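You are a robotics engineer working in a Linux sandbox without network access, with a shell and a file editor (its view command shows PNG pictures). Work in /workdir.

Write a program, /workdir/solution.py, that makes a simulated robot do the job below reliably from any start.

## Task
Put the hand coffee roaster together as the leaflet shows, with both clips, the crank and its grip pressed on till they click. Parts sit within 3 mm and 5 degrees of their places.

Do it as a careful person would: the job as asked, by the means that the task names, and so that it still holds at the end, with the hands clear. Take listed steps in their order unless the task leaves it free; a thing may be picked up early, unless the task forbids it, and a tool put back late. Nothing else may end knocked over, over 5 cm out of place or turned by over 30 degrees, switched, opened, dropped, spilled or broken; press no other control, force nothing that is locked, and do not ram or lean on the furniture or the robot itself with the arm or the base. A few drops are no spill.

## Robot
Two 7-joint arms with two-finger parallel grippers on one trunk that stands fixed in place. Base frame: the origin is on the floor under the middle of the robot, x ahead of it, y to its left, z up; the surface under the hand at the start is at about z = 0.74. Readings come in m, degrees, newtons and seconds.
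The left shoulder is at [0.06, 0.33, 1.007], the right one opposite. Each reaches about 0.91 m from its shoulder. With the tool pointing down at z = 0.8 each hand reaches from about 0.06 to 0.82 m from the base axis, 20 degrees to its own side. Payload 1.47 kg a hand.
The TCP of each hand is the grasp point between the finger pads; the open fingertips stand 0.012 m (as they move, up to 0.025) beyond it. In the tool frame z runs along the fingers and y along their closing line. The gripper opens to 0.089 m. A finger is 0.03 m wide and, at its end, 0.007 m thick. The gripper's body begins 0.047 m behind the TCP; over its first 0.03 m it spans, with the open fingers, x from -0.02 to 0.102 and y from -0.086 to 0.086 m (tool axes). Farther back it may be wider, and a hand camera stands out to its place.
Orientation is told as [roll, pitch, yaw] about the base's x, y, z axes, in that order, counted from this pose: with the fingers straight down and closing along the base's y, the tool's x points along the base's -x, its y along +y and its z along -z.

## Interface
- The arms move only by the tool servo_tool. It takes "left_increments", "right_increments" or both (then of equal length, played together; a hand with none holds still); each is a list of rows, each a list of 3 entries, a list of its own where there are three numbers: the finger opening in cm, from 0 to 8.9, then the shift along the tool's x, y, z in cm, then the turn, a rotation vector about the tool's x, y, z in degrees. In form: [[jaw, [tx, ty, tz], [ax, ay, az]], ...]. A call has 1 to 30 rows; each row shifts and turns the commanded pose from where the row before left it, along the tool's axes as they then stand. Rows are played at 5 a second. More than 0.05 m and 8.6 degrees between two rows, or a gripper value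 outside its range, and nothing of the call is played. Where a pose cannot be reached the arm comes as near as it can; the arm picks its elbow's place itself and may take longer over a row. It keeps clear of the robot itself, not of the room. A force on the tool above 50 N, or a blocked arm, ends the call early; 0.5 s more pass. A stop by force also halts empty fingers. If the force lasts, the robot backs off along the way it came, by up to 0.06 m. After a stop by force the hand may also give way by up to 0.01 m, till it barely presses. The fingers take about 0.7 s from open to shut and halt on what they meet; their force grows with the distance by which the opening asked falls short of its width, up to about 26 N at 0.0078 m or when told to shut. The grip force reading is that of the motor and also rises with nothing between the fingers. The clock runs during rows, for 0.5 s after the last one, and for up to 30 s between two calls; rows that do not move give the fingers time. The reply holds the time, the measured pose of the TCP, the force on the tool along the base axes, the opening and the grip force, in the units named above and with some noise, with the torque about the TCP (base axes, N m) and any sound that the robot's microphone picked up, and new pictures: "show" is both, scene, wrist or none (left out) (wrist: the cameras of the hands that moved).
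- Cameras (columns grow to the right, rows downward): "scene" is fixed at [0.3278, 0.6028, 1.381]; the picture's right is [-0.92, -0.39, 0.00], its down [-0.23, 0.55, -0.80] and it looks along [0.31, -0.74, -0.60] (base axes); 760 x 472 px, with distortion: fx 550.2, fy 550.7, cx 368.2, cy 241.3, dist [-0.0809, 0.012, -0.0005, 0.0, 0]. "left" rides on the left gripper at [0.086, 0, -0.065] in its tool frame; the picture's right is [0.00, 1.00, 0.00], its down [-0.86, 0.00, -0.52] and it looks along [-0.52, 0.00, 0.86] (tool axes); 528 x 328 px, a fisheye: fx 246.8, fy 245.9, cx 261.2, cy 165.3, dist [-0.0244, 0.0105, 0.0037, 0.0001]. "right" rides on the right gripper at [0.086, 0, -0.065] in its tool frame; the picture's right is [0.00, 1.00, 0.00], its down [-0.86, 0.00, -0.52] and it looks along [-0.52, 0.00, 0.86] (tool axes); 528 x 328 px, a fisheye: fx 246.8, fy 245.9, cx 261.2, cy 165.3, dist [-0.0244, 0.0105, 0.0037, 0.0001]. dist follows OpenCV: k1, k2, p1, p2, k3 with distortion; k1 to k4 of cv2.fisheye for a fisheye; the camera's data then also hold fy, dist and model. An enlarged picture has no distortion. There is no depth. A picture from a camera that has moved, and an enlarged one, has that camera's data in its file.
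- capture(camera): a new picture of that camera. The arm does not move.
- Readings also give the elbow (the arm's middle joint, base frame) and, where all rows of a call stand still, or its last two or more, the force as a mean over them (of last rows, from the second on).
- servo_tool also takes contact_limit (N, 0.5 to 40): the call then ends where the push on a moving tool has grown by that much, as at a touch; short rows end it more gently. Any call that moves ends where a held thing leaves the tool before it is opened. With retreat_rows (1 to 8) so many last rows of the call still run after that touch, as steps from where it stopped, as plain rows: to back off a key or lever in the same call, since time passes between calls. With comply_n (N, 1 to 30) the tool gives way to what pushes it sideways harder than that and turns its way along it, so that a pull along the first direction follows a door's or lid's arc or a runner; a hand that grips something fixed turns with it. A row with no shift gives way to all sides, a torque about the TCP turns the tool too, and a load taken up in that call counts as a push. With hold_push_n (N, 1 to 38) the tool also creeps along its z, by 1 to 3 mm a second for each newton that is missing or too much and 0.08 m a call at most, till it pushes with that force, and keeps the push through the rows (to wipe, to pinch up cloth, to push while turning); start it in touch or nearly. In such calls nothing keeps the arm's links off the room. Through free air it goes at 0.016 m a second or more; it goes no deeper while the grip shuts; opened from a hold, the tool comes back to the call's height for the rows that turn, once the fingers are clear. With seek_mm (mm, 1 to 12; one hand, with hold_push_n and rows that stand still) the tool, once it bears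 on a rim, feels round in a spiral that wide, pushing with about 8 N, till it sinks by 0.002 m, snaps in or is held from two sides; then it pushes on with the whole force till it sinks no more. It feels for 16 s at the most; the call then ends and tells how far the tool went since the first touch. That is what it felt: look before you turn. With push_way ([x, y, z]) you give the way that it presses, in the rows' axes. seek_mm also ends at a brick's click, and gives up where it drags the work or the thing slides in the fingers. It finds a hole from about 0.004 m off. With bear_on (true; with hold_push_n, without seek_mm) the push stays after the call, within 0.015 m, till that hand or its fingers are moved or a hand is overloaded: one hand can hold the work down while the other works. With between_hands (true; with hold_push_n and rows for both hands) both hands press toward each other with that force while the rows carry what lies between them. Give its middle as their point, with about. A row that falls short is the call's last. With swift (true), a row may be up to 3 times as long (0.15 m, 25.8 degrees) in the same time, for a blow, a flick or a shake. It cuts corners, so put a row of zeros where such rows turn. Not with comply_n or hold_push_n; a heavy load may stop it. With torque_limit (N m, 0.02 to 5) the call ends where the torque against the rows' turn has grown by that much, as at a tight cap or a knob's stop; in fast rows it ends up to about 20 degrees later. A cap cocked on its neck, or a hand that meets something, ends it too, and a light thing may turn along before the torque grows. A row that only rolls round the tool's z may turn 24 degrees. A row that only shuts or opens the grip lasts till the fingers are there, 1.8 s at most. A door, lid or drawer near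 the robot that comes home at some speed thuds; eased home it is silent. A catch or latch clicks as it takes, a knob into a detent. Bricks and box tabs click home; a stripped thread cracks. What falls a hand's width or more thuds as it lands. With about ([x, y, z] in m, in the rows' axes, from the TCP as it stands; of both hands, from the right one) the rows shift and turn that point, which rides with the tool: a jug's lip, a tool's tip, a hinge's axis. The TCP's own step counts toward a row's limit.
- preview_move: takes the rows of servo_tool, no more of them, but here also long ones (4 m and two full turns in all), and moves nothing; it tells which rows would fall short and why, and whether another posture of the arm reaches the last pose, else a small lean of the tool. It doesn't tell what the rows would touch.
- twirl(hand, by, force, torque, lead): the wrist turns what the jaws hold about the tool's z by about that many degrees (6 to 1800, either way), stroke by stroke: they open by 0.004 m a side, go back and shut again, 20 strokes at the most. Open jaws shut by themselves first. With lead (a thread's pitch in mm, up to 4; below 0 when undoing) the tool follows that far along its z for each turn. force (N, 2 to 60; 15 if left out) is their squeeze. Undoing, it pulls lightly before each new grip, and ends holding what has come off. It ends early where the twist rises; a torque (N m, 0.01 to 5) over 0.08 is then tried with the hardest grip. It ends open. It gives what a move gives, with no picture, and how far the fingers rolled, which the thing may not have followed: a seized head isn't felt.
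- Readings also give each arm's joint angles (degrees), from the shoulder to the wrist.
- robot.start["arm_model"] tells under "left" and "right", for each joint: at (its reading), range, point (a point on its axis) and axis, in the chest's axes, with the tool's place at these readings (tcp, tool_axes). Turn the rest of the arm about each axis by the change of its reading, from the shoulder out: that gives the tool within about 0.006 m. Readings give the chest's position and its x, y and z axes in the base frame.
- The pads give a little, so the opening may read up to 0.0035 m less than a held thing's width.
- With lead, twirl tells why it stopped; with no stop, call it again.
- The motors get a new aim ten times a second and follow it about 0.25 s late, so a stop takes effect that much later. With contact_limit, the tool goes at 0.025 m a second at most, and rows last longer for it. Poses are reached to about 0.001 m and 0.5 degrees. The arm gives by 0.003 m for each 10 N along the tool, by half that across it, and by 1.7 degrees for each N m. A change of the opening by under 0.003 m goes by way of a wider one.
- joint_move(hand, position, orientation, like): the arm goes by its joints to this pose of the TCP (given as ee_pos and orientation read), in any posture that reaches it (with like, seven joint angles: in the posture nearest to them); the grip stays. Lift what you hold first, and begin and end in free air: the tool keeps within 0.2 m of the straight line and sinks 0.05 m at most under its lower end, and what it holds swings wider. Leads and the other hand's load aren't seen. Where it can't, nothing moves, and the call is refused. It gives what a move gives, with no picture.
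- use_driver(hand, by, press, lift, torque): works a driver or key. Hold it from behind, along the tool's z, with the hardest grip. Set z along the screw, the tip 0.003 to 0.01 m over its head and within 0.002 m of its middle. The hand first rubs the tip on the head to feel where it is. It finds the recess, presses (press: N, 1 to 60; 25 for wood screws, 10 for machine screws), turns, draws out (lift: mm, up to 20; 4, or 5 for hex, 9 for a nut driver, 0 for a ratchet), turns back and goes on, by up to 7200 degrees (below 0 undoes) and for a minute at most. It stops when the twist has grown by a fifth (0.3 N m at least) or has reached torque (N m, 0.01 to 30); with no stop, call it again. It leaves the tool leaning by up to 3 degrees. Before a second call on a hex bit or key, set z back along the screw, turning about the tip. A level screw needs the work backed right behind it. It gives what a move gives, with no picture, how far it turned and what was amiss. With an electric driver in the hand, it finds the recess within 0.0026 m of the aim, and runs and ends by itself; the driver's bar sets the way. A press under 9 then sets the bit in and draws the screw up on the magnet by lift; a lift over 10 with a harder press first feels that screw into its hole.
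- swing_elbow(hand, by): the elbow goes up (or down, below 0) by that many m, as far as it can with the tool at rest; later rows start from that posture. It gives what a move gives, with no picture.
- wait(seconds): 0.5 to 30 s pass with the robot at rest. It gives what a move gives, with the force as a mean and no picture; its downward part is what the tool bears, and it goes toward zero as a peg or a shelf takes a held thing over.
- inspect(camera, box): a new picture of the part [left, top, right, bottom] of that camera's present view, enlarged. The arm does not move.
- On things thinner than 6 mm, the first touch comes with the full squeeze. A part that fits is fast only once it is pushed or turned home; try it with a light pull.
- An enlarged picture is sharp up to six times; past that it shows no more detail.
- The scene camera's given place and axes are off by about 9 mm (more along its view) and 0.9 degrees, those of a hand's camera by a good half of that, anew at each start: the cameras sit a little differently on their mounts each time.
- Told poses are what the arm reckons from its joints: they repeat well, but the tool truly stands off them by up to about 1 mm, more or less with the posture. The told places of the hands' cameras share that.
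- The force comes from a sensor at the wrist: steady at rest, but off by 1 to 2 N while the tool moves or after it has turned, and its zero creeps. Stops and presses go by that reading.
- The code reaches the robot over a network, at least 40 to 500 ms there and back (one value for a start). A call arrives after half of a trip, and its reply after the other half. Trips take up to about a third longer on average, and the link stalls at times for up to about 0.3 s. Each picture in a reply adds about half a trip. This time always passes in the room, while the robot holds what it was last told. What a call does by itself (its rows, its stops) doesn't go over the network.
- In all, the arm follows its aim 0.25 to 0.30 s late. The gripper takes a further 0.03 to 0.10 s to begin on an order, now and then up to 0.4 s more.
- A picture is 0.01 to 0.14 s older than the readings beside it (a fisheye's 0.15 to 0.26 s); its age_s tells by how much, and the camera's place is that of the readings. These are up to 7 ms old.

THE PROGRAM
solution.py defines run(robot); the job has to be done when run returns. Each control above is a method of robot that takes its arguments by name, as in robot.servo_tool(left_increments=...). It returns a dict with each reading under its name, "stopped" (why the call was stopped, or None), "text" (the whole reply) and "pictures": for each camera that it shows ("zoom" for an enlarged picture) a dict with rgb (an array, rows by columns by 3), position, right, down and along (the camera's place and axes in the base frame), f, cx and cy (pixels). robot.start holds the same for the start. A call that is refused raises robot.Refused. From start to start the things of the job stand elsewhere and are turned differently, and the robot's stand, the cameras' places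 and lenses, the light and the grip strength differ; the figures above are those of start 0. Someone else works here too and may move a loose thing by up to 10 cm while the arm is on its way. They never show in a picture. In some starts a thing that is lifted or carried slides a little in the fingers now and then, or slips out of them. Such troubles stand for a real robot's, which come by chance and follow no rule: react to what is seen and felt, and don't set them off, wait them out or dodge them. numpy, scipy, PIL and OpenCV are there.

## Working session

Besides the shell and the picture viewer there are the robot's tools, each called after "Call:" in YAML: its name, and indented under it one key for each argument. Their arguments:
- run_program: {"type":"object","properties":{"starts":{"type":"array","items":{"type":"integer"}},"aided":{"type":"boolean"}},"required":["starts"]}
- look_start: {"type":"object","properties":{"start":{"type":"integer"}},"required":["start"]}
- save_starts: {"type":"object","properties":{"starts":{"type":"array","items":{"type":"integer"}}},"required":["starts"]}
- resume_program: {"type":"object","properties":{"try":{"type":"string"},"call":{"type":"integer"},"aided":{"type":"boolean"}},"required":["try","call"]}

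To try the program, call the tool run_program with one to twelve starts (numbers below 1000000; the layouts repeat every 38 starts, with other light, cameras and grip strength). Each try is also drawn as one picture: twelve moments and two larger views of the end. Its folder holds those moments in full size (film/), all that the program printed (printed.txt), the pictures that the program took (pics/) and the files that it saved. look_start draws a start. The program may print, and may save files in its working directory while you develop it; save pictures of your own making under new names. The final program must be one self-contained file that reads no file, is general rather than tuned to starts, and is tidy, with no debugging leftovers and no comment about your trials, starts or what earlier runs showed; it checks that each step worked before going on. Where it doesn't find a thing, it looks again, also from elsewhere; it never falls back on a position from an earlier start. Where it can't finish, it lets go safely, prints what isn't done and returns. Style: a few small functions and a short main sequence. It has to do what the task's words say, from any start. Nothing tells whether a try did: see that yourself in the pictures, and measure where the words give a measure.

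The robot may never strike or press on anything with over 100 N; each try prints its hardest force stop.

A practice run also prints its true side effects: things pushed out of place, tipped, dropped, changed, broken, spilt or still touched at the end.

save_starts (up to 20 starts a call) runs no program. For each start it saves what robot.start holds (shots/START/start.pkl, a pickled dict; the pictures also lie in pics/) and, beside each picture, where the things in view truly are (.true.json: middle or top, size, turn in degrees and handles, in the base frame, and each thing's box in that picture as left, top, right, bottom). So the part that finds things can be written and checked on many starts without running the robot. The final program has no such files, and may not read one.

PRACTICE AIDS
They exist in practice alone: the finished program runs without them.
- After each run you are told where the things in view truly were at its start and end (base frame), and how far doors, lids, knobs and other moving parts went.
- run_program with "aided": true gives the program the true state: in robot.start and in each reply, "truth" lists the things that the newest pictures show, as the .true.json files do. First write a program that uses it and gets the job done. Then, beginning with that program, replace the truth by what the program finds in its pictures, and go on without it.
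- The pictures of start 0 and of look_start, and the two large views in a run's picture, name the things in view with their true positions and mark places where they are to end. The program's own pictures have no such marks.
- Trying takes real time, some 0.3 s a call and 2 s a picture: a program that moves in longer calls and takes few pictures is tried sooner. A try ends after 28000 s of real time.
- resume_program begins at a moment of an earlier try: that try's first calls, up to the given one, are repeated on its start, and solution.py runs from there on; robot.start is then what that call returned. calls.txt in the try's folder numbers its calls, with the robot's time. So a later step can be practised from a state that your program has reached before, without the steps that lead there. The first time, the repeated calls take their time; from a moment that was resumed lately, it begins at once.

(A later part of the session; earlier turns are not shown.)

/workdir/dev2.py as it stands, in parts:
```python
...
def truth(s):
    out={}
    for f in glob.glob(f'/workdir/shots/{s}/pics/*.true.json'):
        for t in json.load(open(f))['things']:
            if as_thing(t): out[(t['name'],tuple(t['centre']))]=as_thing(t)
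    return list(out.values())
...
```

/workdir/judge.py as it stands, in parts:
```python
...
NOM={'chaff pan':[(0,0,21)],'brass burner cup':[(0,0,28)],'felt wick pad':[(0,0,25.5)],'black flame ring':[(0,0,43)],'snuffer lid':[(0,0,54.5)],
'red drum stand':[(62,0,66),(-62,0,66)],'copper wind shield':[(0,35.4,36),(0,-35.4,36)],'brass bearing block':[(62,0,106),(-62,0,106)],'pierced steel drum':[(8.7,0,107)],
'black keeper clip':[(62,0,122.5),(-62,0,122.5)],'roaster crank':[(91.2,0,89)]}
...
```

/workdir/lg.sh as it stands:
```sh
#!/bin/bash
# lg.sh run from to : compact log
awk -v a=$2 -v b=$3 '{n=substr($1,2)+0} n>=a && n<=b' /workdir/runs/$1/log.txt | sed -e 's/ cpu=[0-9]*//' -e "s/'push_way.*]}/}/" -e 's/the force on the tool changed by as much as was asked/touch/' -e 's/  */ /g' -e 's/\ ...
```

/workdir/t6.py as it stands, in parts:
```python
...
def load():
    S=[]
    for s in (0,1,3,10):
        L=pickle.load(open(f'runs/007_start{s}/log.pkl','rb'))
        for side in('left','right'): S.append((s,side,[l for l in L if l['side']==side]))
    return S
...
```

```bash
cd /workdir && cat > judge2.py <<'EOF'
import pickle,sys,glob,numpy as np,collections
exec(open('judge.py').read().split('for d in sorted')[0])
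np.set_printoptions(precision=1,suppress=True,linewidth=200)
D=collections.defaultdict(list)
for run in sys.argv[1:]:
  for d in sorted(glob.glob(f'/workdir/runs/{run}_start*'),key=lambda d:int(d.split('start')[-1])):
    try: T=pickle.load(open(d+'/truth.pkl','rb'))
    except Exception: continue
    for k,ps in NOM.items():
        for n,c,y,t in last(T,k) if k in T else []:
            b=[x for x in T['iron roaster base'] if x[0]<=n][-1];a=np.radians(b[2]);v=1000*(np.array(c)-b[1])
            r=np.array([v[0]*np.cos(a)+v[1]*np.sin(a),-v[0]*np.sin(a)+v[1]*np.cos(a),1000*c[2]-740]);j=int(np.argmin([np.linalg.norm(r-p) for p in ps]));e=r-ps[j]
            if np.linalg.norm(e)<8: D[k,j].append(np.r_[e,t or 0])
for (k,j),v in sorted(D.items()):
    v=np.array(v);print(k[-12:].ljust(12),j,len(v),'mean',v.mean(0),'sd',v.std(0),'min',v.min(0),'max',v.max(0))
for k in ('pierced steel drum','roaster crank'): print(np.array(D[k,0])[:,0])
EOF
python3 judge2.py 013 014 016; ls runs/016_start13/ | grep -v -E "reg|state" | head; python3 - <<'EOF'
import json,glob
f=sorted(glob.glob('/workdir/shots/3/pics/*scene*.true.json'))[0];d=json.load(open(f));print(d.keys());print(json.dumps(d['things'][:3])[:900]);print([ (t['name'],t.get('size')) for t in d['things']])
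EOF
```

```text
k flame ring 0 20 mean [ 0.1 -0.1  0.   0. ] sd [0.9 0.7 0.  0. ] min [-2.1 -1.8  0.   0. ] max [1.3 1.  0.  0. ]
 keeper clip 0 18 mean [0.4 0.3 0.5 0. ] sd [0.6 0.5 0.  0. ] min [-0.2 -0.9  0.5  0. ] max [2.  1.  0.5 0. ]
 keeper clip 1 18 mean [-0.7  0.2  0.5  0.3] sd [0.8 0.5 0.  0.5] min [-2.5 -0.7  0.5  0. ] max [0.3 1.3 0.5 1. ]
earing block 0 18 mean [0.1 0.1 0.  0. ] sd [0.4 0.7 0.  0. ] min [-0.7 -1.2  0.   0. ] max [1.  1.7 0.  0. ]
earing block 1 18 mean [-0.8 -0.   0.   0. ] sd [0.7 0.6 0.  0. ] min [-2.4 -1.4  0.   0. ] max [0.2 0.9 0.  0. ]
s burner cup 0 21 mean [-0.2  0.2  0.   8.6] sd [ 0.8  0.9  0.  38.3] min [-2.2 -1.   0.   0. ] max [  1.2   2.    0.  180. ]
chaff pan    0 21 mean [-0.1  0.2  0.   0. ] sd [0.6 0.6 0.  0. ] min [-1.2 -1.   0.   0. ] max [1.2 1.  0.  0. ]
 wind shield 0 19 mean [ 0.3  0.2  0.  10. ] sd [ 0.6  0.6  0.  40.1] min [-1.2 -0.9  0.   0. ] max [  1.4   1.3   0.  180. ]
 wind shield 1 19 mean [0.  0.1 0.  0.3] sd [0.8 0.6 0.  0.9] min [-1.3 -0.9  0.   0. ] max [1.3 1.4 0.  3. ]
elt wick pad 0 20 mean [ 0.  -0.4  0.5  0. ] sd [0.9 1.  0.  0. ] min [-2.1 -2.   0.5  0. ] max [1.6 1.  0.5 0. ]
d steel drum 0 18 mean [-1.1  0.1  0.  90. ] sd [0.8 0.8 0.  0. ] min [-2.4 -1.7  0.  90. ] max [ 0.5  1.2  0.  90. ]
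d drum stand 0 19 mean [0.2 0.2 0.  0. ] sd [0.4 0.5 0.  0. ] min [-0.7 -0.9  0.   0. ] max [1. 1. 0. 0.]
d drum stand 1 19 mean [-0.2  0.2  0.   0.3] sd [0.6 0.5 0.  0.5] min [-1.5 -0.7  0.   0. ] max [1.  1.4 0.  1. ]
oaster crank 0 16 mean [-1.1 -0.2  0.  90. ] sd [0.8 0.9 0.  0. ] min [-2.6 -1.9  0.  90. ] max [ 0.2  1.5  0.  90. ]
snuffer lid  0 19 mean [ 0.   0.1 -0.5  0. ] sd [1.1 0.9 0.  0. ] min [-3.1 -2.  -0.5  0. ] max [ 2.   1.9 -0.5  0. ]
[-0.7 -1.7  0.5 -1.7  0.3 -0.6 -0.6  0.3 -1.1 -1.5 -0.7 -1.5 -1.6 -1.7 -1.8 -2.4 -1.6 -0.9]
[-0.2 -0.9  0.2 -2.2 -0.6  0.  -0.7 -1.8 -0.2 -1.8 -1.6 -1.2 -2.1 -2.6 -0.8 -0.6]
calls.pkl
calls.txt
film
film.png
log.txt
pics
printed.txt
solution.py
truth.pkl
views.pkl
dict_keys(['time_s', 'things'])
[{"name": "iron roaster base", "centre": [0.498, 0.005, 0.754], "size": [0.16, 0.094, 0.028], "yaw": -177.0, "tilt": 0, "foot_top_z": [0.74, 0.768], "box": [289, 283, 398, 370]}, {"name": "chaff pan", "centre": [0.66, 0.028, 0.751], "size": [0.103, 0.058, 0.022], "yaw": -88.0, "tilt": 0, "foot_top_z": [0.74, 0.762], "box": [381, 247, 443, 303]}, {"name": "brass burner cup", "centre": [0.374, 0.339, 0.754], "size": [0.044, 0.044, 0.028], "yaw": -169.0, "tilt": 0, "foot_top_z": [0.74, 0.768], "box": [182, 233, 206, 251]}]
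[('iron roaster base', [0.16, 0.094, 0.028]), ('chaff pan', [0.103, 0.058, 0.022]), ('brass burner cup', [0.044, 0.044, 0.028]), ('felt wick pad', [0.033, 0.033, 0.017]), ('black flame ring', [0.044, 0.044, 0.014]), ('snuffer lid', [0.03, 0.03, 0.022]), ('copper wind shield', [0.104, 0.003, 0.052]), ('red drum stand', [0.072, 0.008, 0.112]), ('brass bearing block', [0.03, 0.015, 0.016]), ('copper wind shield', [0.104, 0.003, 0.052]), ('red drum stand', [0.072, 0.008, 0.112]), ('brass bearing block', [0.03, 0.015, 0.016]), ('pierced steel drum', [0.056, 0.056, 0.165]), ('black keeper clip', [0.044, 0.016, 0.018]), ('black keeper clip', [0.044, 0.016, 0.018]), ('roaster crank', [0.056, 0.02, 0.026])]
```

```bash
cd /workdir && W=170 ./lg.sh 016_start13 832 866 | grep -v -E "servo [lr] [0-9]{2}|joint"; W=170 ./lg.sh 016_start9 900 920 | grep -v -E "servo [lr] [0-9]{2}|joint"; python3 - <<'EOF'
import pickle
for s,a,b in ((13,790,890),(9,880,963)):
    T=pickle.load(open(f'/workdir/runs/016_start{s}/truth.pkl','rb'))
    for k in ('pierced steel drum','black keeper clip','iron roaster base'):
        last=None;out=[]
        by={}
        for n,c,y,t in T[k]:
            if a<=n<=b: by.setdefault(n,[]).append((round(c[0]*1000),round(c[1]*1000)))
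        for n,v in by.items():
            if v!=last: out.append((n,v));last=v
        print(s,k,out)
EOF
```

```text
[832 t=1874] REG 229 tie base 1 moved [-2.2 0.8 0. 0. 0. -0.4] at [438.7 42.2 754.6] sup 0.53
[832 t=1874] REG 230 centre_drum drum 1 moved [0.7 2.7 0.1 0. 0. 0. ] at [437.8 35.6 847.4] sup 0.40
[835 t=1888] servo l 8 p [442.7 61.3 913.8] [-0.1 0. -100.1] F [0.2 -0.2 -0.4] gap 64.1 0.1 
[836 t=1889] servo l 2 p [442.2 62.6 880. ] [0.3 0.3 -100. ] F [0.4 0.1 -0.3] gap 64.1 0.0 
[837 t=1891] servo l 6 {cl: 5} p [441.5 61.6 858.5] [0.2 -0.1 -100.1] F [-0.1 0.1 -0.1] gap 64.1 0.0 
[838 t=1892] servo l 2 p [442.5 61.8 858.5] [-0.3 0. -100.1] F [-0.2 0. 0.1] gap 64.1 0.1 
[839 t=1894] servo l 2 p [442.8 61.9 858.6] [-0.2 0. -100.2] F [0. 0.1 0.1] gap 54.7 27.8 
[840 t=1896] servo l 5 {cl: 8} p [442.3 59.1 858.5] [-0.2 -0.1 -100.1] F [1.9 -0.3 -0.2] gap 54.7 27.0 
[841 t=1897] servo l 2 p [442. 59.2 858.3] [-0.2 -0.1 -100.1] F [0. 0. -0.3] gap 60.0 0.1 
[842 t=1899] servo l 5 p [441.9 59.3 913.2] [-0.2 -0.1 -100.1] F [0.1 -0.1 -0.3] gap 60.0 0.1 
[843 t=1901] servo l 6 p [446.8 64.7 955.2] [-0.1 -0.1 -110.1] F [0.2 -0.1 -0.3] gap 88.8 0.0 
[848 t=1911] REG 231 tie base 1 moved [0.3 -0. 0. 0. 0. 0. ] at [439. 42.1 754.6] sup 0.54
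[848 t=1911] REG 232 centre_drum drum 1 moved [0.7 2.6 1. 0. 0. -0. ] at [438. 35.4 848.3] sup 0.56
[851 t=1926] servo l 8 p [442. 61.6 913.2] [-0.4 -0.1 -100.3] F [-0.3 0.3 -0.2] gap 64.1 0.0 
[852 t=1927] servo l 2 p [442.3 61.9 879.9] [0.2 -0.2 -100.3] F [0. 0. -0.1] gap 64.1 0.0 
[853 t=1928] servo l 6 {cl: 5} p [442.6 61.5 858.7] [0. 0. -99.7] F [-0.1 0. -0.6] gap 64.1 0.1 
[854 t=1930] servo l 2 p [442.6 61.5 858.7] [0. 0. -100.2] F [0.1 0. -0.3] gap 64.1 0.1 
[855 t=1931] servo l 2 p [442.8 61.7 858.8] [0.2 0. -100.2] F [2.4 -0.7 -0.3] gap 54.7 27.7 
[856 t=1932] servo l 5 {cl: 8} p [442.1 59.1 858.6] [0.1 -0.1 -100.2] F [1.7 -0.2 -0.1] gap 54.7 27.6 
[857 t=1934] servo l 2 p [442.1 59.1 858.6] [0.1 -0.1 -100.2] F [0.1 -0.1 -0.3] gap 60.0 0.1 
[858 t=1935] servo l 5 p [441.9 59.4 913.4] [0.1 -0.1 -100.2] F [0.3 -0.1 -0.2] gap 60.0 0.0 
[859 t=1938] servo l 6 p [447.6 64.5 954.7] [-0.1 0.5 -109.8] F [0.1 -0.1 -0.1] gap 88.8 0.0 
[864 t=1948] REG 233 tie base 1 moved [-0.1 -0.2 0. 0. 0. -0.1] at [438.9 41.9 754.6] sup 0.55
[864 t=1948] REG 234 centre_drum drum 1 moved [0.7 2.6 1.2 0. 0. 0. ] at [438. 35.2 848.5] sup 0.65
[900 t=2340] REG 301 tie base 1 moved [0.3 -0.2 0. 0. 0. 0. ] at [539.2 38.2 754.2] sup 0.55
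[900 t=2340] REG 302 centre_drum drum 1 moved [-0.7 5.4 1.3 0. 0. -0. ] at [540.1 34.2 848.2] sup 0.65
[905 t=2360] servo l 2 p [535.8 56.6 880.3] [0. -0.1 -80.7] F [0.3 0. 0.1] gap 64.0 0.0 
[906 t=2362] servo l 6 {cl: 5} p [535.9 58.5 857. ] [0. -0.1 -80.7] F [0.4 0.4 0.4] gap 64.0 0.1 
[907 t=2363] servo l 2 p [536. 58.4 858.2] [0. -0.1 -80.2] F [0.2 0.1 0. ] gap 64.0 0.1 
[908 t=2365] servo l 2 p [535.5 58.6 858.1] [-0.1 -0.1 -80.2] F [-2.3 -0.7 0.5] gap 55.4 27.4 
[909 t=2367] servo l 8 {cl: 8} p [536.7 53.1 858.1] [-0.1 -0.1 -80.3] F [-2.7 0.4 0.9] gap 55.4 27.9 
[910 t=2368] servo l 2 p [537.2 53. 858.2] [-0.1 -0.2 -80.3] F [-0.1 0.1 0. ] gap 60.1 0.1 
[911 t=2370] servo l 5 p [537.3 53.1 913.1] [-0.1 -0.2 -80.3] F [-0.2 -0.1 0. ] gap 60.1 0.0 
[912 t=2373] servo l 9 p [547.2 60.4 954.9] [-0.1 -0.1 -110.1] F [0.7 -0.3 0.9] gap 88.9 0.1 
[917 t=2384] REG 303 tie base 1 moved [0.2 -0.1 0. 0. 0. 0.1] at [539.5 38.2 754.2] sup 0.56
[917 t=2384] REG 304 centre_drum drum 1 moved [-0.1 2.6 1.2 0. 0. -0. ] at [541. 31.4 848.1] sup 0.64
13 pierced steel drum [(790, [(439, 32)]), (810, [(440, 35)]), (811, [(440, 36)]), (817, [(440, 35)]), (818, [(440, 36)]), (823, [(440, 35)]), (839, [(438, 36)]), (840, [(438, 33)]), (841, [(438, 35)]), (855, [(438, 36)]), (856, [(438, 33)]), (857, [(438, 35)]), (872, [(438, 33)]), (873, [(438, 35)]), (888, [(438, 33)])]
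13 black keeper clip [(790, [(452, 102), (429, -20)]), (810, [(453, 107), (429, -20)]), (811, [(453, 106), (429, -20)]), (819, [(453, 107), (429, -20)]), (820, [(453, 106), (429, -20)]), (821, [(453, 106), (430, -20)]), (823, [(452, 105), (429, -20)]), (839, [(452, 106), (429, -20)]), (840, [(451, 103), (428, -23)]), (841, [(452, 105), (429, -20)]), (855, [(451, 106), (429, -20)]), (856, [(451, 102), (428, -23)]), (857, [(451, 105), (429, -20)]), (872, [(451, 103), (428, -23)]), (873, [(451, 105), (429, -20)]), (888, [(451, 102), (428, -23)])]
13 iron roaster base [(790, [(440, 40)])]
9 pierced steel drum [(880, [(539, 36)]), (892, [(539, 35)]), (908, [(540, 36)]), (909, [(541, 30)]), (910, [(540, 32)]), (926, [(541, 30)]), (927, [(540, 32)]), (943, [(541, 30)]), (944, [(540, 31)]), (960, [(541, 30)]), (961, [(540, 31)])]
9 black keeper clip [(880, [(548, -17), (527, 104)]), (881, [(548, -18), (527, 105)]), (882, [(548, -18), (527, 104)]), (887, [(548, -18), (527, 105)]), (888, [(548, -17), (527, 105)]), (889, [(548, -18), (527, 105)]), (892, [(548, -19), (527, 104)]), (909, [(549, -26), (528, 98)]), (910, [(549, -23), (527, 101)]), (925, [(549, -23), (528, 101)]), (926, [(549, -26), (529, 98)]), (927, [(549, -23), (527, 101)]), (942, [(549, -23), (528, 101)]), (943, [(549, -25), (528, 99)]), (944, [(549, -23), (528, 100)]), (960, [(549, -25), (528, 98)]), (961, [(549, -23), (528, 100)])]
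9 iron roaster base [(880, [(538, 38)])]
```

```bash
cd /workdir && wc -l src/*.py && cat build.sh && cat src/h_steps.py
```

```text
   264 src/a_geom.py
   119 src/b_parts.py
   180 src/c_view.py
   173 src/d_find.py
   102 src/d_hunt.py
   241 src/e_hand.py
   186 src/f_plan.py
   178 src/g_look.py
   463 src/h_steps.py
   249 src/z_dev.py
    58 src/z_drop.py
  2213 total
#!/bin/bash
# [EXTRA=src/z_drop.py] build.sh [final | state.pkl [until]]
cd /workdir
if [ "$1" = final ]; then cat src/[a-h]_*.py > solution.py; else
cat src/[a-h]_*.py src/z_dev.py $EXTRA > solution.py
echo "_RESUME, _UNTIL = '$1', ${2:-None}" >> solution.py; [ -n "$CHANCE" ] && echo "_S['chance'] = $CHANCE" >> solution.py; fi
python3 -m py_compile solution.py && python3 -m pyflakes solution.py 2>/dev/null | head


# ---------------------------------------------------------------- handling

def close_on(hand, pose, width, near=shift(z=22)):
    """Comes to the pose by way of this shift and shuts the fingers on what is this wide; their tips may touch the table."""
    hand.move(near @ pose, pace=25, rests=0)
    if hand.move(pose, pace=5, contact_limit=5):
        hand.move(pose)
    elif apply(hand.pose, gripper(hand.gap, hand.gap))[:, 2].min() > TABLE + 1.5:
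        raise Trouble('the fingers met something on their way')
    hand.width = width
    hand.set_opening(0)
    if not max(width - 4, 1) < hand.gap < width + 2.5:
        raise Trouble(f'the fingers hold {hand.gap:.0f} mm instead of {width:.0f} mm')


def note_hold(hand, thing, grasp):
    missed = offset(inv(hand.pose) @ thing.pose @ inv(grasp))
    hand.held, hand.taken = thing, shift(missed[0], 0, missed[2]) @ grasp
    hand.grasp = hand.taken


def withdrawal(pose, distance):
    """The shift that draws a hand at this pose back along its fingers."""
    return shift(*-distance * pose[:3, 2])


def let_go(hand, back=UP):
    hand.held = None
    hand.set_opening(max(hand.width, hand.gap) + EASE)
    hand.move(back @ hand.pose, pace=20, rests=2)


def pick_up(bench, thing, chosen):
    hand = chosen.hand
    park(bench, bench.other(hand))
    if hand.twisted:
        park(bench, hand)
    thing.pose, hand.opening = chosen.pick @ chosen.grasp, min(chosen.width + SLACK, WIDE)
    travel(bench, hand, UP @ chosen.pick)
    confirm(bench, hand.look(thing.middle, thing.shape.radius + 15), thing)
    close_on(hand, thing.pose @ inv(chosen.grasp), chosen.width)
    note_hold(hand, thing, chosen.grasp)
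    thing.holder, thing.origin = None, hand.pose @ hand.taken
    hand.move(UP @ hand.pose, pace=14, rests=0)
    check_hold(hand)
    return hand


def set_down(bench, hand, spot):
    """Lowers the held thing onto this pose till it touches, or as far as there is room for the hand, and lets go."""
    thing, place = hand.held, spot @ inv(hand.grasp)
    points = apply(place, gripper(hand.width, hand.width))
    place[2, 3] += max((value_under(points, bench.heights(bench.family(thing))) - points[:, 2]).max(), 0)
    park(bench, bench.other(hand))
    travel(bench, hand, UP @ place)
    hand.move(shift(z=20) @ place, pace=15, rests=2, contact_limit=6)
    hand.move(shift(z=-4) @ place, pace=2.5, contact_limit=4)
    check_hold(hand)
    thing.pose = spot
    let_go(hand)


def seen_grasp(hand, views, others):
    """The held thing's pose in the hand as the views show it; it may have slid and turned between the fingers."""
    thing, tool = hand.held, views[0].drift @ hand.pose
    motion, support = register(views, [Thing(thing.shape, tool @ hand.taken)], set(others) - {thing}, (7, 0, 7, 0, 10, 0),
                               (1, 1, 1, 0.4, 1, 0.4), pivot=hand.pose @ shift(z=fingertip(hand.gap) - 6))
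    if support < 0.27:
        raise Trouble(f'the {thing.shape.name} is not in the fingers as it was')
    slide = inv(tool) @ motion @ tool
    hand.grasp = nudge(offset(slide) * (1, 0, 1, 0, 1, 0)) @ hand.taken
    return slide @ hand.taken


def hand_over(bench, thing, giving, taking):
    """One hand picks the thing up and holds it out, and the other takes it."""
    giver, taker = pick_up(bench, thing, giving), taking.hand
    travel(bench, giver, giving.target @ inv(giver.grasp))
    pose, taker.opening = thing.pose @ inv(taking.grasp), min(taking.width + SLACK, WIDE)
    travel(bench, taker, withdrawal(pose, 60) @ pose)
    views = [hand.look(thing.middle, 85) for hand in (giver, taker)]
    check_hold(giver)
    thing.pose = giver.pose @ seen_grasp(giver, views, views[0].limbs)
    pose = thing.pose @ inv(taking.grasp)
    try:
        close_on(taker, pose, taking.width, withdrawal(pose, 35))
    except Trouble:
        let_go(taker, withdrawal(pose, 70))
        raise
    note_hold(taker, thing, taking.grasp)
    let_go(giver, withdrawal(giver.pose, 70))


def shove(bench, thing, hand, pose, stroke):
    """Pushes the thing along the table with shut fingers."""
    park(bench, bench.other(hand))
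    hand.opening = 0
    travel(bench, hand, UP @ pose)
    if not hand.move(pose, pace=5, contact_limit=4):
        hand.move(shift(z=2) @ hand.pose)
    start = hand.pose
    hand.move(stroke @ start, pace=5, contact_limit=8)
    hand.move(UP @ start, pace=20)
    thing.pose, thing.holder, thing.origin = shift(*0.6 * stroke[:3, 3]) @ thing.pose, None, thing.pose


def free_hands(bench, keep=False):
    """Opens the fingers; what they carry is first put back where it came from, unless it is to be kept."""
    for hand in sorted(bench.hands, key=lambda hand: hand.held is not None):
        with suppress(Trouble):
            check_hold(hand)
            if hand.held and not keep:
                set_down(bench, hand, hand.held.origin)
        if hand.opening == 0 and not hand.held:
            let_go(hand)


def set_up_base(bench, attempt):
    """Calibrates both cameras, and sets the base down with its crank end towards the right hand."""
    base = bench.base
    if attempt:
        free_hands(bench)
        locate(bench, base)
    near, far = sorted(bench.hands, key=lambda hand: -hand.sign * base.middle[1])
    views = calibrate_on_base(bench, near)
    base.pose = max((base.pose, base.pose @ turn(z=180)), key=lambda pose: has_label(views, pose))
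    spots = np.array([base.pose, *[shift(x, y, TABLE) @ turn(z=yaw) for x, y, yaw in
                                   product(range(420, 561, 10), range(-100, 101, 10), (-90, -100, -110))]])
    astray = norm((spots[:, :2, 3] - (470, 0)) / 90, axis=1) + angle(spots[:, :3, 0], np.array([-0.17, -0.98, 0])) / 25
    costs = astray ** 2 + 100 / (open_spots(bench, base, spots) + 1)
    if costs[0] > costs.min() + 3:
        chosen = plan(bench.hands, base, obstacles(bench, base), [spots[costs.argmin()]], doubt=attempt)
        if chosen is None:
            raise Trouble('no way to turn the base')
        set_down(bench, pick_up(bench, base, chosen), chosen.target)
    calibrate_on_base(bench, far)


# ---------------------------------------------------------------- the leaflet's steps

@dataclass
class Step:
    """A part, its seat on the base, the kind of part that takes it, how deep it goes in and what play it has there.

    A part with a drop is let go that far above its seat; one that clicks has to be pressed home.
    """
    part: Part
    seat: np.ndarray
    taker: Part
    entry: float
    play: float
    drop: float = 0
    clicks: bool = False

    @property
    def sideways(self):
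        return self.seat[2, 2] < 0.5

    @property
    def leeway(self):
        """How far short of its seat the part may stop and yet be in."""
        return self.entry - 3 if self.clicks else 2.5


LEAFLET = [Step(PAN, shift(z=10), BASE, 18, 1.4),
           Step(CUP, shift(z=14), PAN, 6, 1.8),
           Step(WICK, shift(z=17), CUP, 8, 2.5, drop=17),
           Step(RING, shift(z=36), CUP, 6, 1.7),
           Step(LID, shift(z=44), RING, 6, 1.2),
           *[Step(STAND, shift(x, 0, 10) @ ACROSS, BASE, 18, 0.5) for x in (-62, 62)],
           *[Step(SHIELD, shift(0, y, 10), BASE, 18, 0.5) for y in (35.4, -35.4)],
           *[Step(BEARING, shift(x, 0, 98) @ ACROSS, STAND, 24, 0.4) for x in (-62, 62)],
           Step(DRUM, shift(z=106.6), BEARING, 19, 0.9),
           *[Step(CLIP, shift(x, 0, 113.1) @ ACROSS, STAND, 8.5, 0.5, clicks=True) for x in (-62, 62)],
           Step(CRANK, shift(78.7, 0, 106.6) @ OUTWARD, DRUM, 13.3, 0.4, clicks=True),
           Step(GRIP, shift(85, 0, 68.6) @ OUTWARD, CRANK, 20, 0.4, clicks=True)]


def takers(bench, step):
    """The parts of the roaster that take this step's part."""
    seat = (bench.base.pose @ step.seat)[None, :3, 3]
    return [thing for thing in bench.family(bench.base)
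            if thing.shape is step.taker and thing.shape.distance(apply(inv(thing.pose), seat)) < 60]


def seat_of(bench, step):
    """The seat's pose, given where its takers stand; play that the fit can spare goes to making up for them."""
    astray = np.mean([thing.astray for thing in takers(bench, step)], axis=0)
    return bench.base.pose @ shift(*unit(astray) * max(norm(astray) - max(step.play - 1, 0), 0)) @ step.seat


def backing(bench, step, distance):
    """The motion out of the seat by this distance."""
    return shift(*distance * (bench.base.pose @ step.seat)[:3, 2])


def take(bench, step, thing, attempt):
    """Gets the thing into a hand so that it can go into its seat; it may first have to be passed on, laid otherwise or pushed clear."""
    hands, target = bench.hands[1:] if step.sideways else bench.hands, seat_of(bench, step) @ shift(z=step.drop)
    hover, maps = backing(bench, step, step.entry + 25), None

    def onward(source):
        return plan(hands, Thing(thing.shape, source), maps, [target], hover, attempt)

    for _ in range(5):
        maps, upright = obstacles(bench, thing), thing.upright
        if chosen := onward(thing.pose):
            return pick_up(bench, thing, chosen)
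        if not upright and (plans := plan_swap(bench, hands, thing, maps, target, hover, attempt)):
            return hand_over(bench, thing, *plans)
        if chosen := plan_relay(bench, thing, maps, onward, attempt):
            set_down(bench, pick_up(bench, thing, chosen), chosen.target)
        else:
            shove(bench, thing, *plan_shove(bench, thing, maps))
        if not (chosen and upright):
            locate(bench, thing)
    raise Trouble(f'no way to take the {step.part.name} to its seat')


def looseness(things, point, eyes, others):
    """How loosely views from these eyes would fix where this point of the things is."""
    rows = []
    for eye in eyes:
        points, tangents = outlines(things, eye, others)
        normals = unit(np.cross(tangents, points - eye))
        rows += list(np.c_[normals, np.cross(points - point, normals) / 60])
    rows = np.reshape(rows, (-1, 6))
    return np.sqrt(np.trace(inv(rows.T @ rows * things[0].shape.spacing + np.eye(6))[:3, :3]))


def watch(bench, hand, step, attempt):
    """Sends the idle hand to where its camera adds most to that of the busy one."""
    idle, point, own = bench.other(hand), hand.held.middle, (hand.pose @ MOUNT)[:3, 3]
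    others = [*bench.things, *limbs(hand.pose, hand.gap)]
    ends = ([hand.held], hand.held.pose[:3, 3]), (takers(bench, step), seat_of(bench, step)[:3, 3])

    def cost(post):
        eye = (post[0] @ MOUNT)[:3, 3]
        doubt = sum(looseness(things, tip, (own, eye), others) for things, tip in ends)
        return doubt + 0.2 / norm(np.cross(unit(eye - point), unit(own - point))) + post[1] / 100 + norm(eye - point) / 1500

    eyes = [point + apply(turn(z=yaw * idle.sign) @ turn(y=-pitch), (distance, 0, 0))
            for yaw, pitch, distance in product(range(30, 151, 15), (24, 38, 55), (330, 420))]
    posts = sorted((post for post in vantages(bench, idle, eyes, point) if is_clear(idle, post[0], hand)), key=cost)
    if not posts:
        raise Trouble('the other hand finds no place to watch from')
    idle.opening = WIDE
    travel(bench, idle, posts[2 * attempt % len(posts)][0])


def tie(bench, views, others, *groups):
    """Corrects the roaster's pose by the first of these groups of its parts, and ties the views to each in turn."""
    motion, support = register(views, groups[0], others, (4, 4, 0, 0, 0, 1.5), (1, 1, 0, 0, 0, 0.3))
    if support < 0.3:
        raise Trouble('the roaster is not where it was')
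    bench.carry(bench.base, motion @ bench.base.pose)
    for view, things in product(views, groups):
        view.anchor(register([view], things, others, (1.5, 1.5, 0, 0, 0, 0), (0.7, 0.7, 0.3, 0, 0, 0))[0])


def look_at_seat(bench, hand, step, point):
    """Views of the point by both hands, tied to the parts that take this step's part; and what may hide things."""
    views = [hand.look(point, 85), bench.other(hand).look(point, 105)]
    others = [*bench.things, *views[0].limbs]
    tie(bench, views, others, bench.family(bench.base), takers(bench, step))
    return views, others


def align(bench, hand, step):
    """The pose of the hand at which the held part would be in its seat, as both cameras see the two."""
    hand.grasp, thing = hand.taken, hand.held
    check_hold(hand)
    views, others = look_at_seat(bench, hand, step, (thing.middle + seat_of(bench, step)[:3, 3]) / 2)
    return inv(views[0].drift) @ seat_of(bench, step) @ shift(z=step.drop) @ inv(seen_grasp(hand, views, others))


def insert(bench, hand, step):
    """Brings the held part into its seat; where it catches, backs out, looks again and tries a little aside.

    Gives how far the part stays short of its seat.
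    """
    goal, mouth = align(bench, hand, step), backing(bench, step, step.entry + 4)
    axes = seat_of(bench, step)[:3, :3]
    hand.move(mouth @ goal, pace=5, rests=2, contact_limit=6)
    for tries in range(8):
        aside = apply(turn(z=137.5 * tries), (0.8 * step.play * np.sqrt(tries), 0, 0))
        goal = shift(*axes @ aside) @ align(bench, hand, step)
        hand.move(mouth @ goal)
        hand.move(mouth @ goal, backing(bench, step, 0 if step.drop else -2.5) @ goal, pace=2.5, contact_limit=3.5)
        check_hold(hand)
        short = (hand.pose - goal)[:3, 3] @ axes[:, 2]
        if short < step.leeway or hand.clicked:
            return short
        hand.move(mouth @ goal, pace=5, rests=2)
    raise Trouble(f'the {step.part.name} stops {short:.0f} mm short of its seat')


def hold_drum(bench, hand):
    """Takes hold of the drum from above, with the camera away from the crank."""
    pose = bench.one(DRUM).pose @ shift(-20, 0, fingertip(56) - 12) @ DOWN
    park(bench, hand)
    hand.opening = 56 + SLACK
    travel(bench, hand, UP @ pose)
    close_on(hand, pose, 56)


def press(bench, hand, step, reach):
    """Pushes on in short steps till the part clicks, then eases off; against a push from the side the drum is held."""
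    if step.sideways:
        hold_drum(bench, bench.other(hand))
    start, rest, out, sent = hand.pose, hand.force, seat_of(bench, step)[:3, 2], 0
    while not hand.clicked and sent < reach and (hand.force - rest) @ out < 32:
        hand.move(backing(bench, step, -1.2) @ hand.pose)
        sent += 1.2
    hand.move(backing(bench, step, sent + (hand.pose - start)[:3, 3] @ out) @ hand.pose)
    if step.sideways:
        let_go(bench.other(hand))


def note_if_seated(bench, step, thing):
    """Counts the thing as a part of the roaster if it has clicked or its pose is that of its seat."""
    seat = seat_of(bench, step)
    x, y, z = (0, 0, 0) if bench.clicked else (thing.middle - apply(seat, thing.shape.middle)) @ seat[:3, :3]
    if bench.clicked or np.hypot(x, y) < 3.5 and abs(z) < step.leeway and angle(thing.pose[:3, 2], seat[:3, 2]) < 6:
        thing.holder, thing.pose = bench.base, shift(*seat[:2, :2] @ (x, y)) @ seat
        thing.astray = (inv(bench.base.pose) @ thing.pose - step.seat)[:3, 3]


def check_seated(bench, hand, step, thing):
    if not bench.clicked:
        views, others = look_at_seat(bench, hand, step, thing.middle)
        seated = Thing(step.part, seat_of(bench, step))
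        motion, support = register(views, [seated], set(others) - {thing}, (2, 2, 3, 0, 0, 0), (1, 1, 1, 0.5, 0.5, 0.5))
        if support < 0.28:
            raise Trouble(f'the {step.part.name} is not seen in its seat')
        thing.pose = motion @ seated.pose
    note_if_seated(bench, step, thing)
    if thing.holder is None:
        raise Trouble(f'the {step.part.name} does not sit well')


def mount(bench, hand, step, attempt):
    """Puts the held part into its seat."""
    thing, place = hand.held, seat_of(bench, step) @ shift(z=step.drop) @ inv(hand.grasp)
    park(bench, bench.other(hand))
    travel(bench, hand, backing(bench, step, step.entry + (55 if step.sideways else 25)) @ place)
    hand.move(backing(bench, step, step.entry + 25) @ place, rests=2)
    check_hold(hand)
    watch(bench, hand, step, attempt)
    short = insert(bench, hand, step)
    try:
        if step.clicks and not hand.clicked:
            press(bench, hand, step, short + 12)
    finally:
        let_go(hand, backing(bench, step, 55))
    check_seated(bench, hand, step, thing)


def tap(bench, step, thing):
    """Presses a part that is in its seat home with shut fingers."""
    top = thing.pose @ shift(z=thing.shape.high[2] - thing.shape.distance(np.array([(6, 0, thing.shape.high[2])]))[0])
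    poses = [top @ turn(z=yaw) @ turn(y=180 + tilt) @ shift(13 * np.sign(tilt), 0, -fingertip(0))
             for yaw, tilt in product((0, 180), (0, -30, 30) if step.sideways else (0,))]
    hand, pose = min(product(bench.hands[1:] if step.sideways else bench.hands, poses),
                     key=lambda option: option[0].strain(option[1]) + 100 * option[1][2, 2])
    park(bench, bench.other(hand))
    hand.opening = 0
    travel(bench, hand, backing(bench, step, 55) @ pose)
    hand.move(backing(bench, step, 14) @ pose, pace=15)
    hand.move(backing(bench, step, -4) @ pose, pace=2, contact_limit=3)
    press(bench, hand, step, 16)
    hand.move(backing(bench, step, 55) @ pose, pace=20)
    if not hand.clicked:
        raise Trouble(f'the {step.part.name} does not click')


def centre_drum(bench):
    """Sets the stands upright again where a push from the side has left them leaning."""
    drum, hand = bench.one(DRUM), bench.hands[0]
    for _ in range(4):
        views = look_around(bench, bench.base.middle + (0, 0, 50), 135)
        tie(bench, views, bench.things, [bench.base])
        drum.pose, drum.astray = bench.base.pose @ shift(z=106.6), (0, 0, 0)
        motion, _ = register(views, [drum], bench.things, (7, 0, 0, 0, 0, 0), (2, 0.5, 0.5, 0, 0, 0), drum.pose)
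        lean = (inv(drum.pose) @ motion @ drum.pose)[0, 3]
        if abs(lean) < 1.5:
            return
        park(bench, bench.other(hand))
        hold_drum(bench, hand)
        hand.move(shift(*-lean * drum.pose[:3, 0]) @ hand.pose, pace=1, rests=2, contact_limit=8)
        let_go(hand)
    print(f'the drum may stay {abs(lean):.0f} mm off the middle')


def review(bench, step, thing, afresh):
    """After a trouble: finds out where the roaster and the thing are now."""
    free_hands(bench, keep=bench.mounting and not afresh)
    locate(bench, bench.base)
    if thing.holder is bench.base:
        thing.holder = None if afresh and not (step.sideways or bench.clicked) else bench.base
    elif thing.holder and not afresh:
        locate(bench, thing.holder)
    elif not any(hand.held for hand in bench.hands):
        thing.holder, seat = None, seat_of(bench, step)
        if not bench.clicked:
            locate(bench, thing, [seat] if norm((thing.middle - seat[:3, 3])[:2]) < 60 else [])
        note_if_seated(bench, step, thing)


def fit_part(bench, step, thing, attempt):
    if attempt:
        review(bench, step, thing, afresh=attempt % 2 == 0)
    if thing.holder is not bench.base:
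        if not any(hand.held for hand in bench.hands):
            bench.mounting = False
            take(bench, step, thing, attempt)
            bench.mounting = True
        if not bench.mounting:
            raise Trouble(f'the {step.part.name} cannot be put back')
        mount(bench, next(hand for hand in bench.hands if hand.held), step, attempt)
    if step.clicks and not bench.clicked:
        tap(bench, step, thing)
    if step.sideways:
        centre_drum(bench)


def persist(action, *arguments):
    """Tries the action till it works; it is told how often it has failed."""
    for attempt in range(10):
        try:
            return action(*arguments, attempt)
        except Trouble as trouble:
            if attempt == 9 or isinstance(trouble, Lost):
                raise


def do_step(bench, step):
    thing = min((thing for thing in bench.things if thing.shape is step.part and thing.holder is not bench.base),
                key=lambda thing: thing.middle[0])
    for hand in bench.hands:
        hand.clicked = False
    persist(fit_part, bench, step, thing)


def run(robot):
    bench, undone = Bench(robot), list(LEAFLET)
    try:
        for hand in bench.hands:
            hand.unfold(hand.spun(shift(310, 420 * hand.sign, 1000) @ DOWN, -120 * hand.sign))
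            calibrate_on_fingers(hand)
        take_stock(bench)
        persist(set_up_base, bench)
        while undone:
            do_step(bench, undone[0])
            undone.pop(0)
    except Trouble as trouble:
        print(f'Stopped, as {trouble}. Not fitted:', ', '.join(step.part.name for step in undone))
    with suppress(Trouble):
        free_hands(bench)
        for hand in bench.hands:
            park(bench, hand)
```

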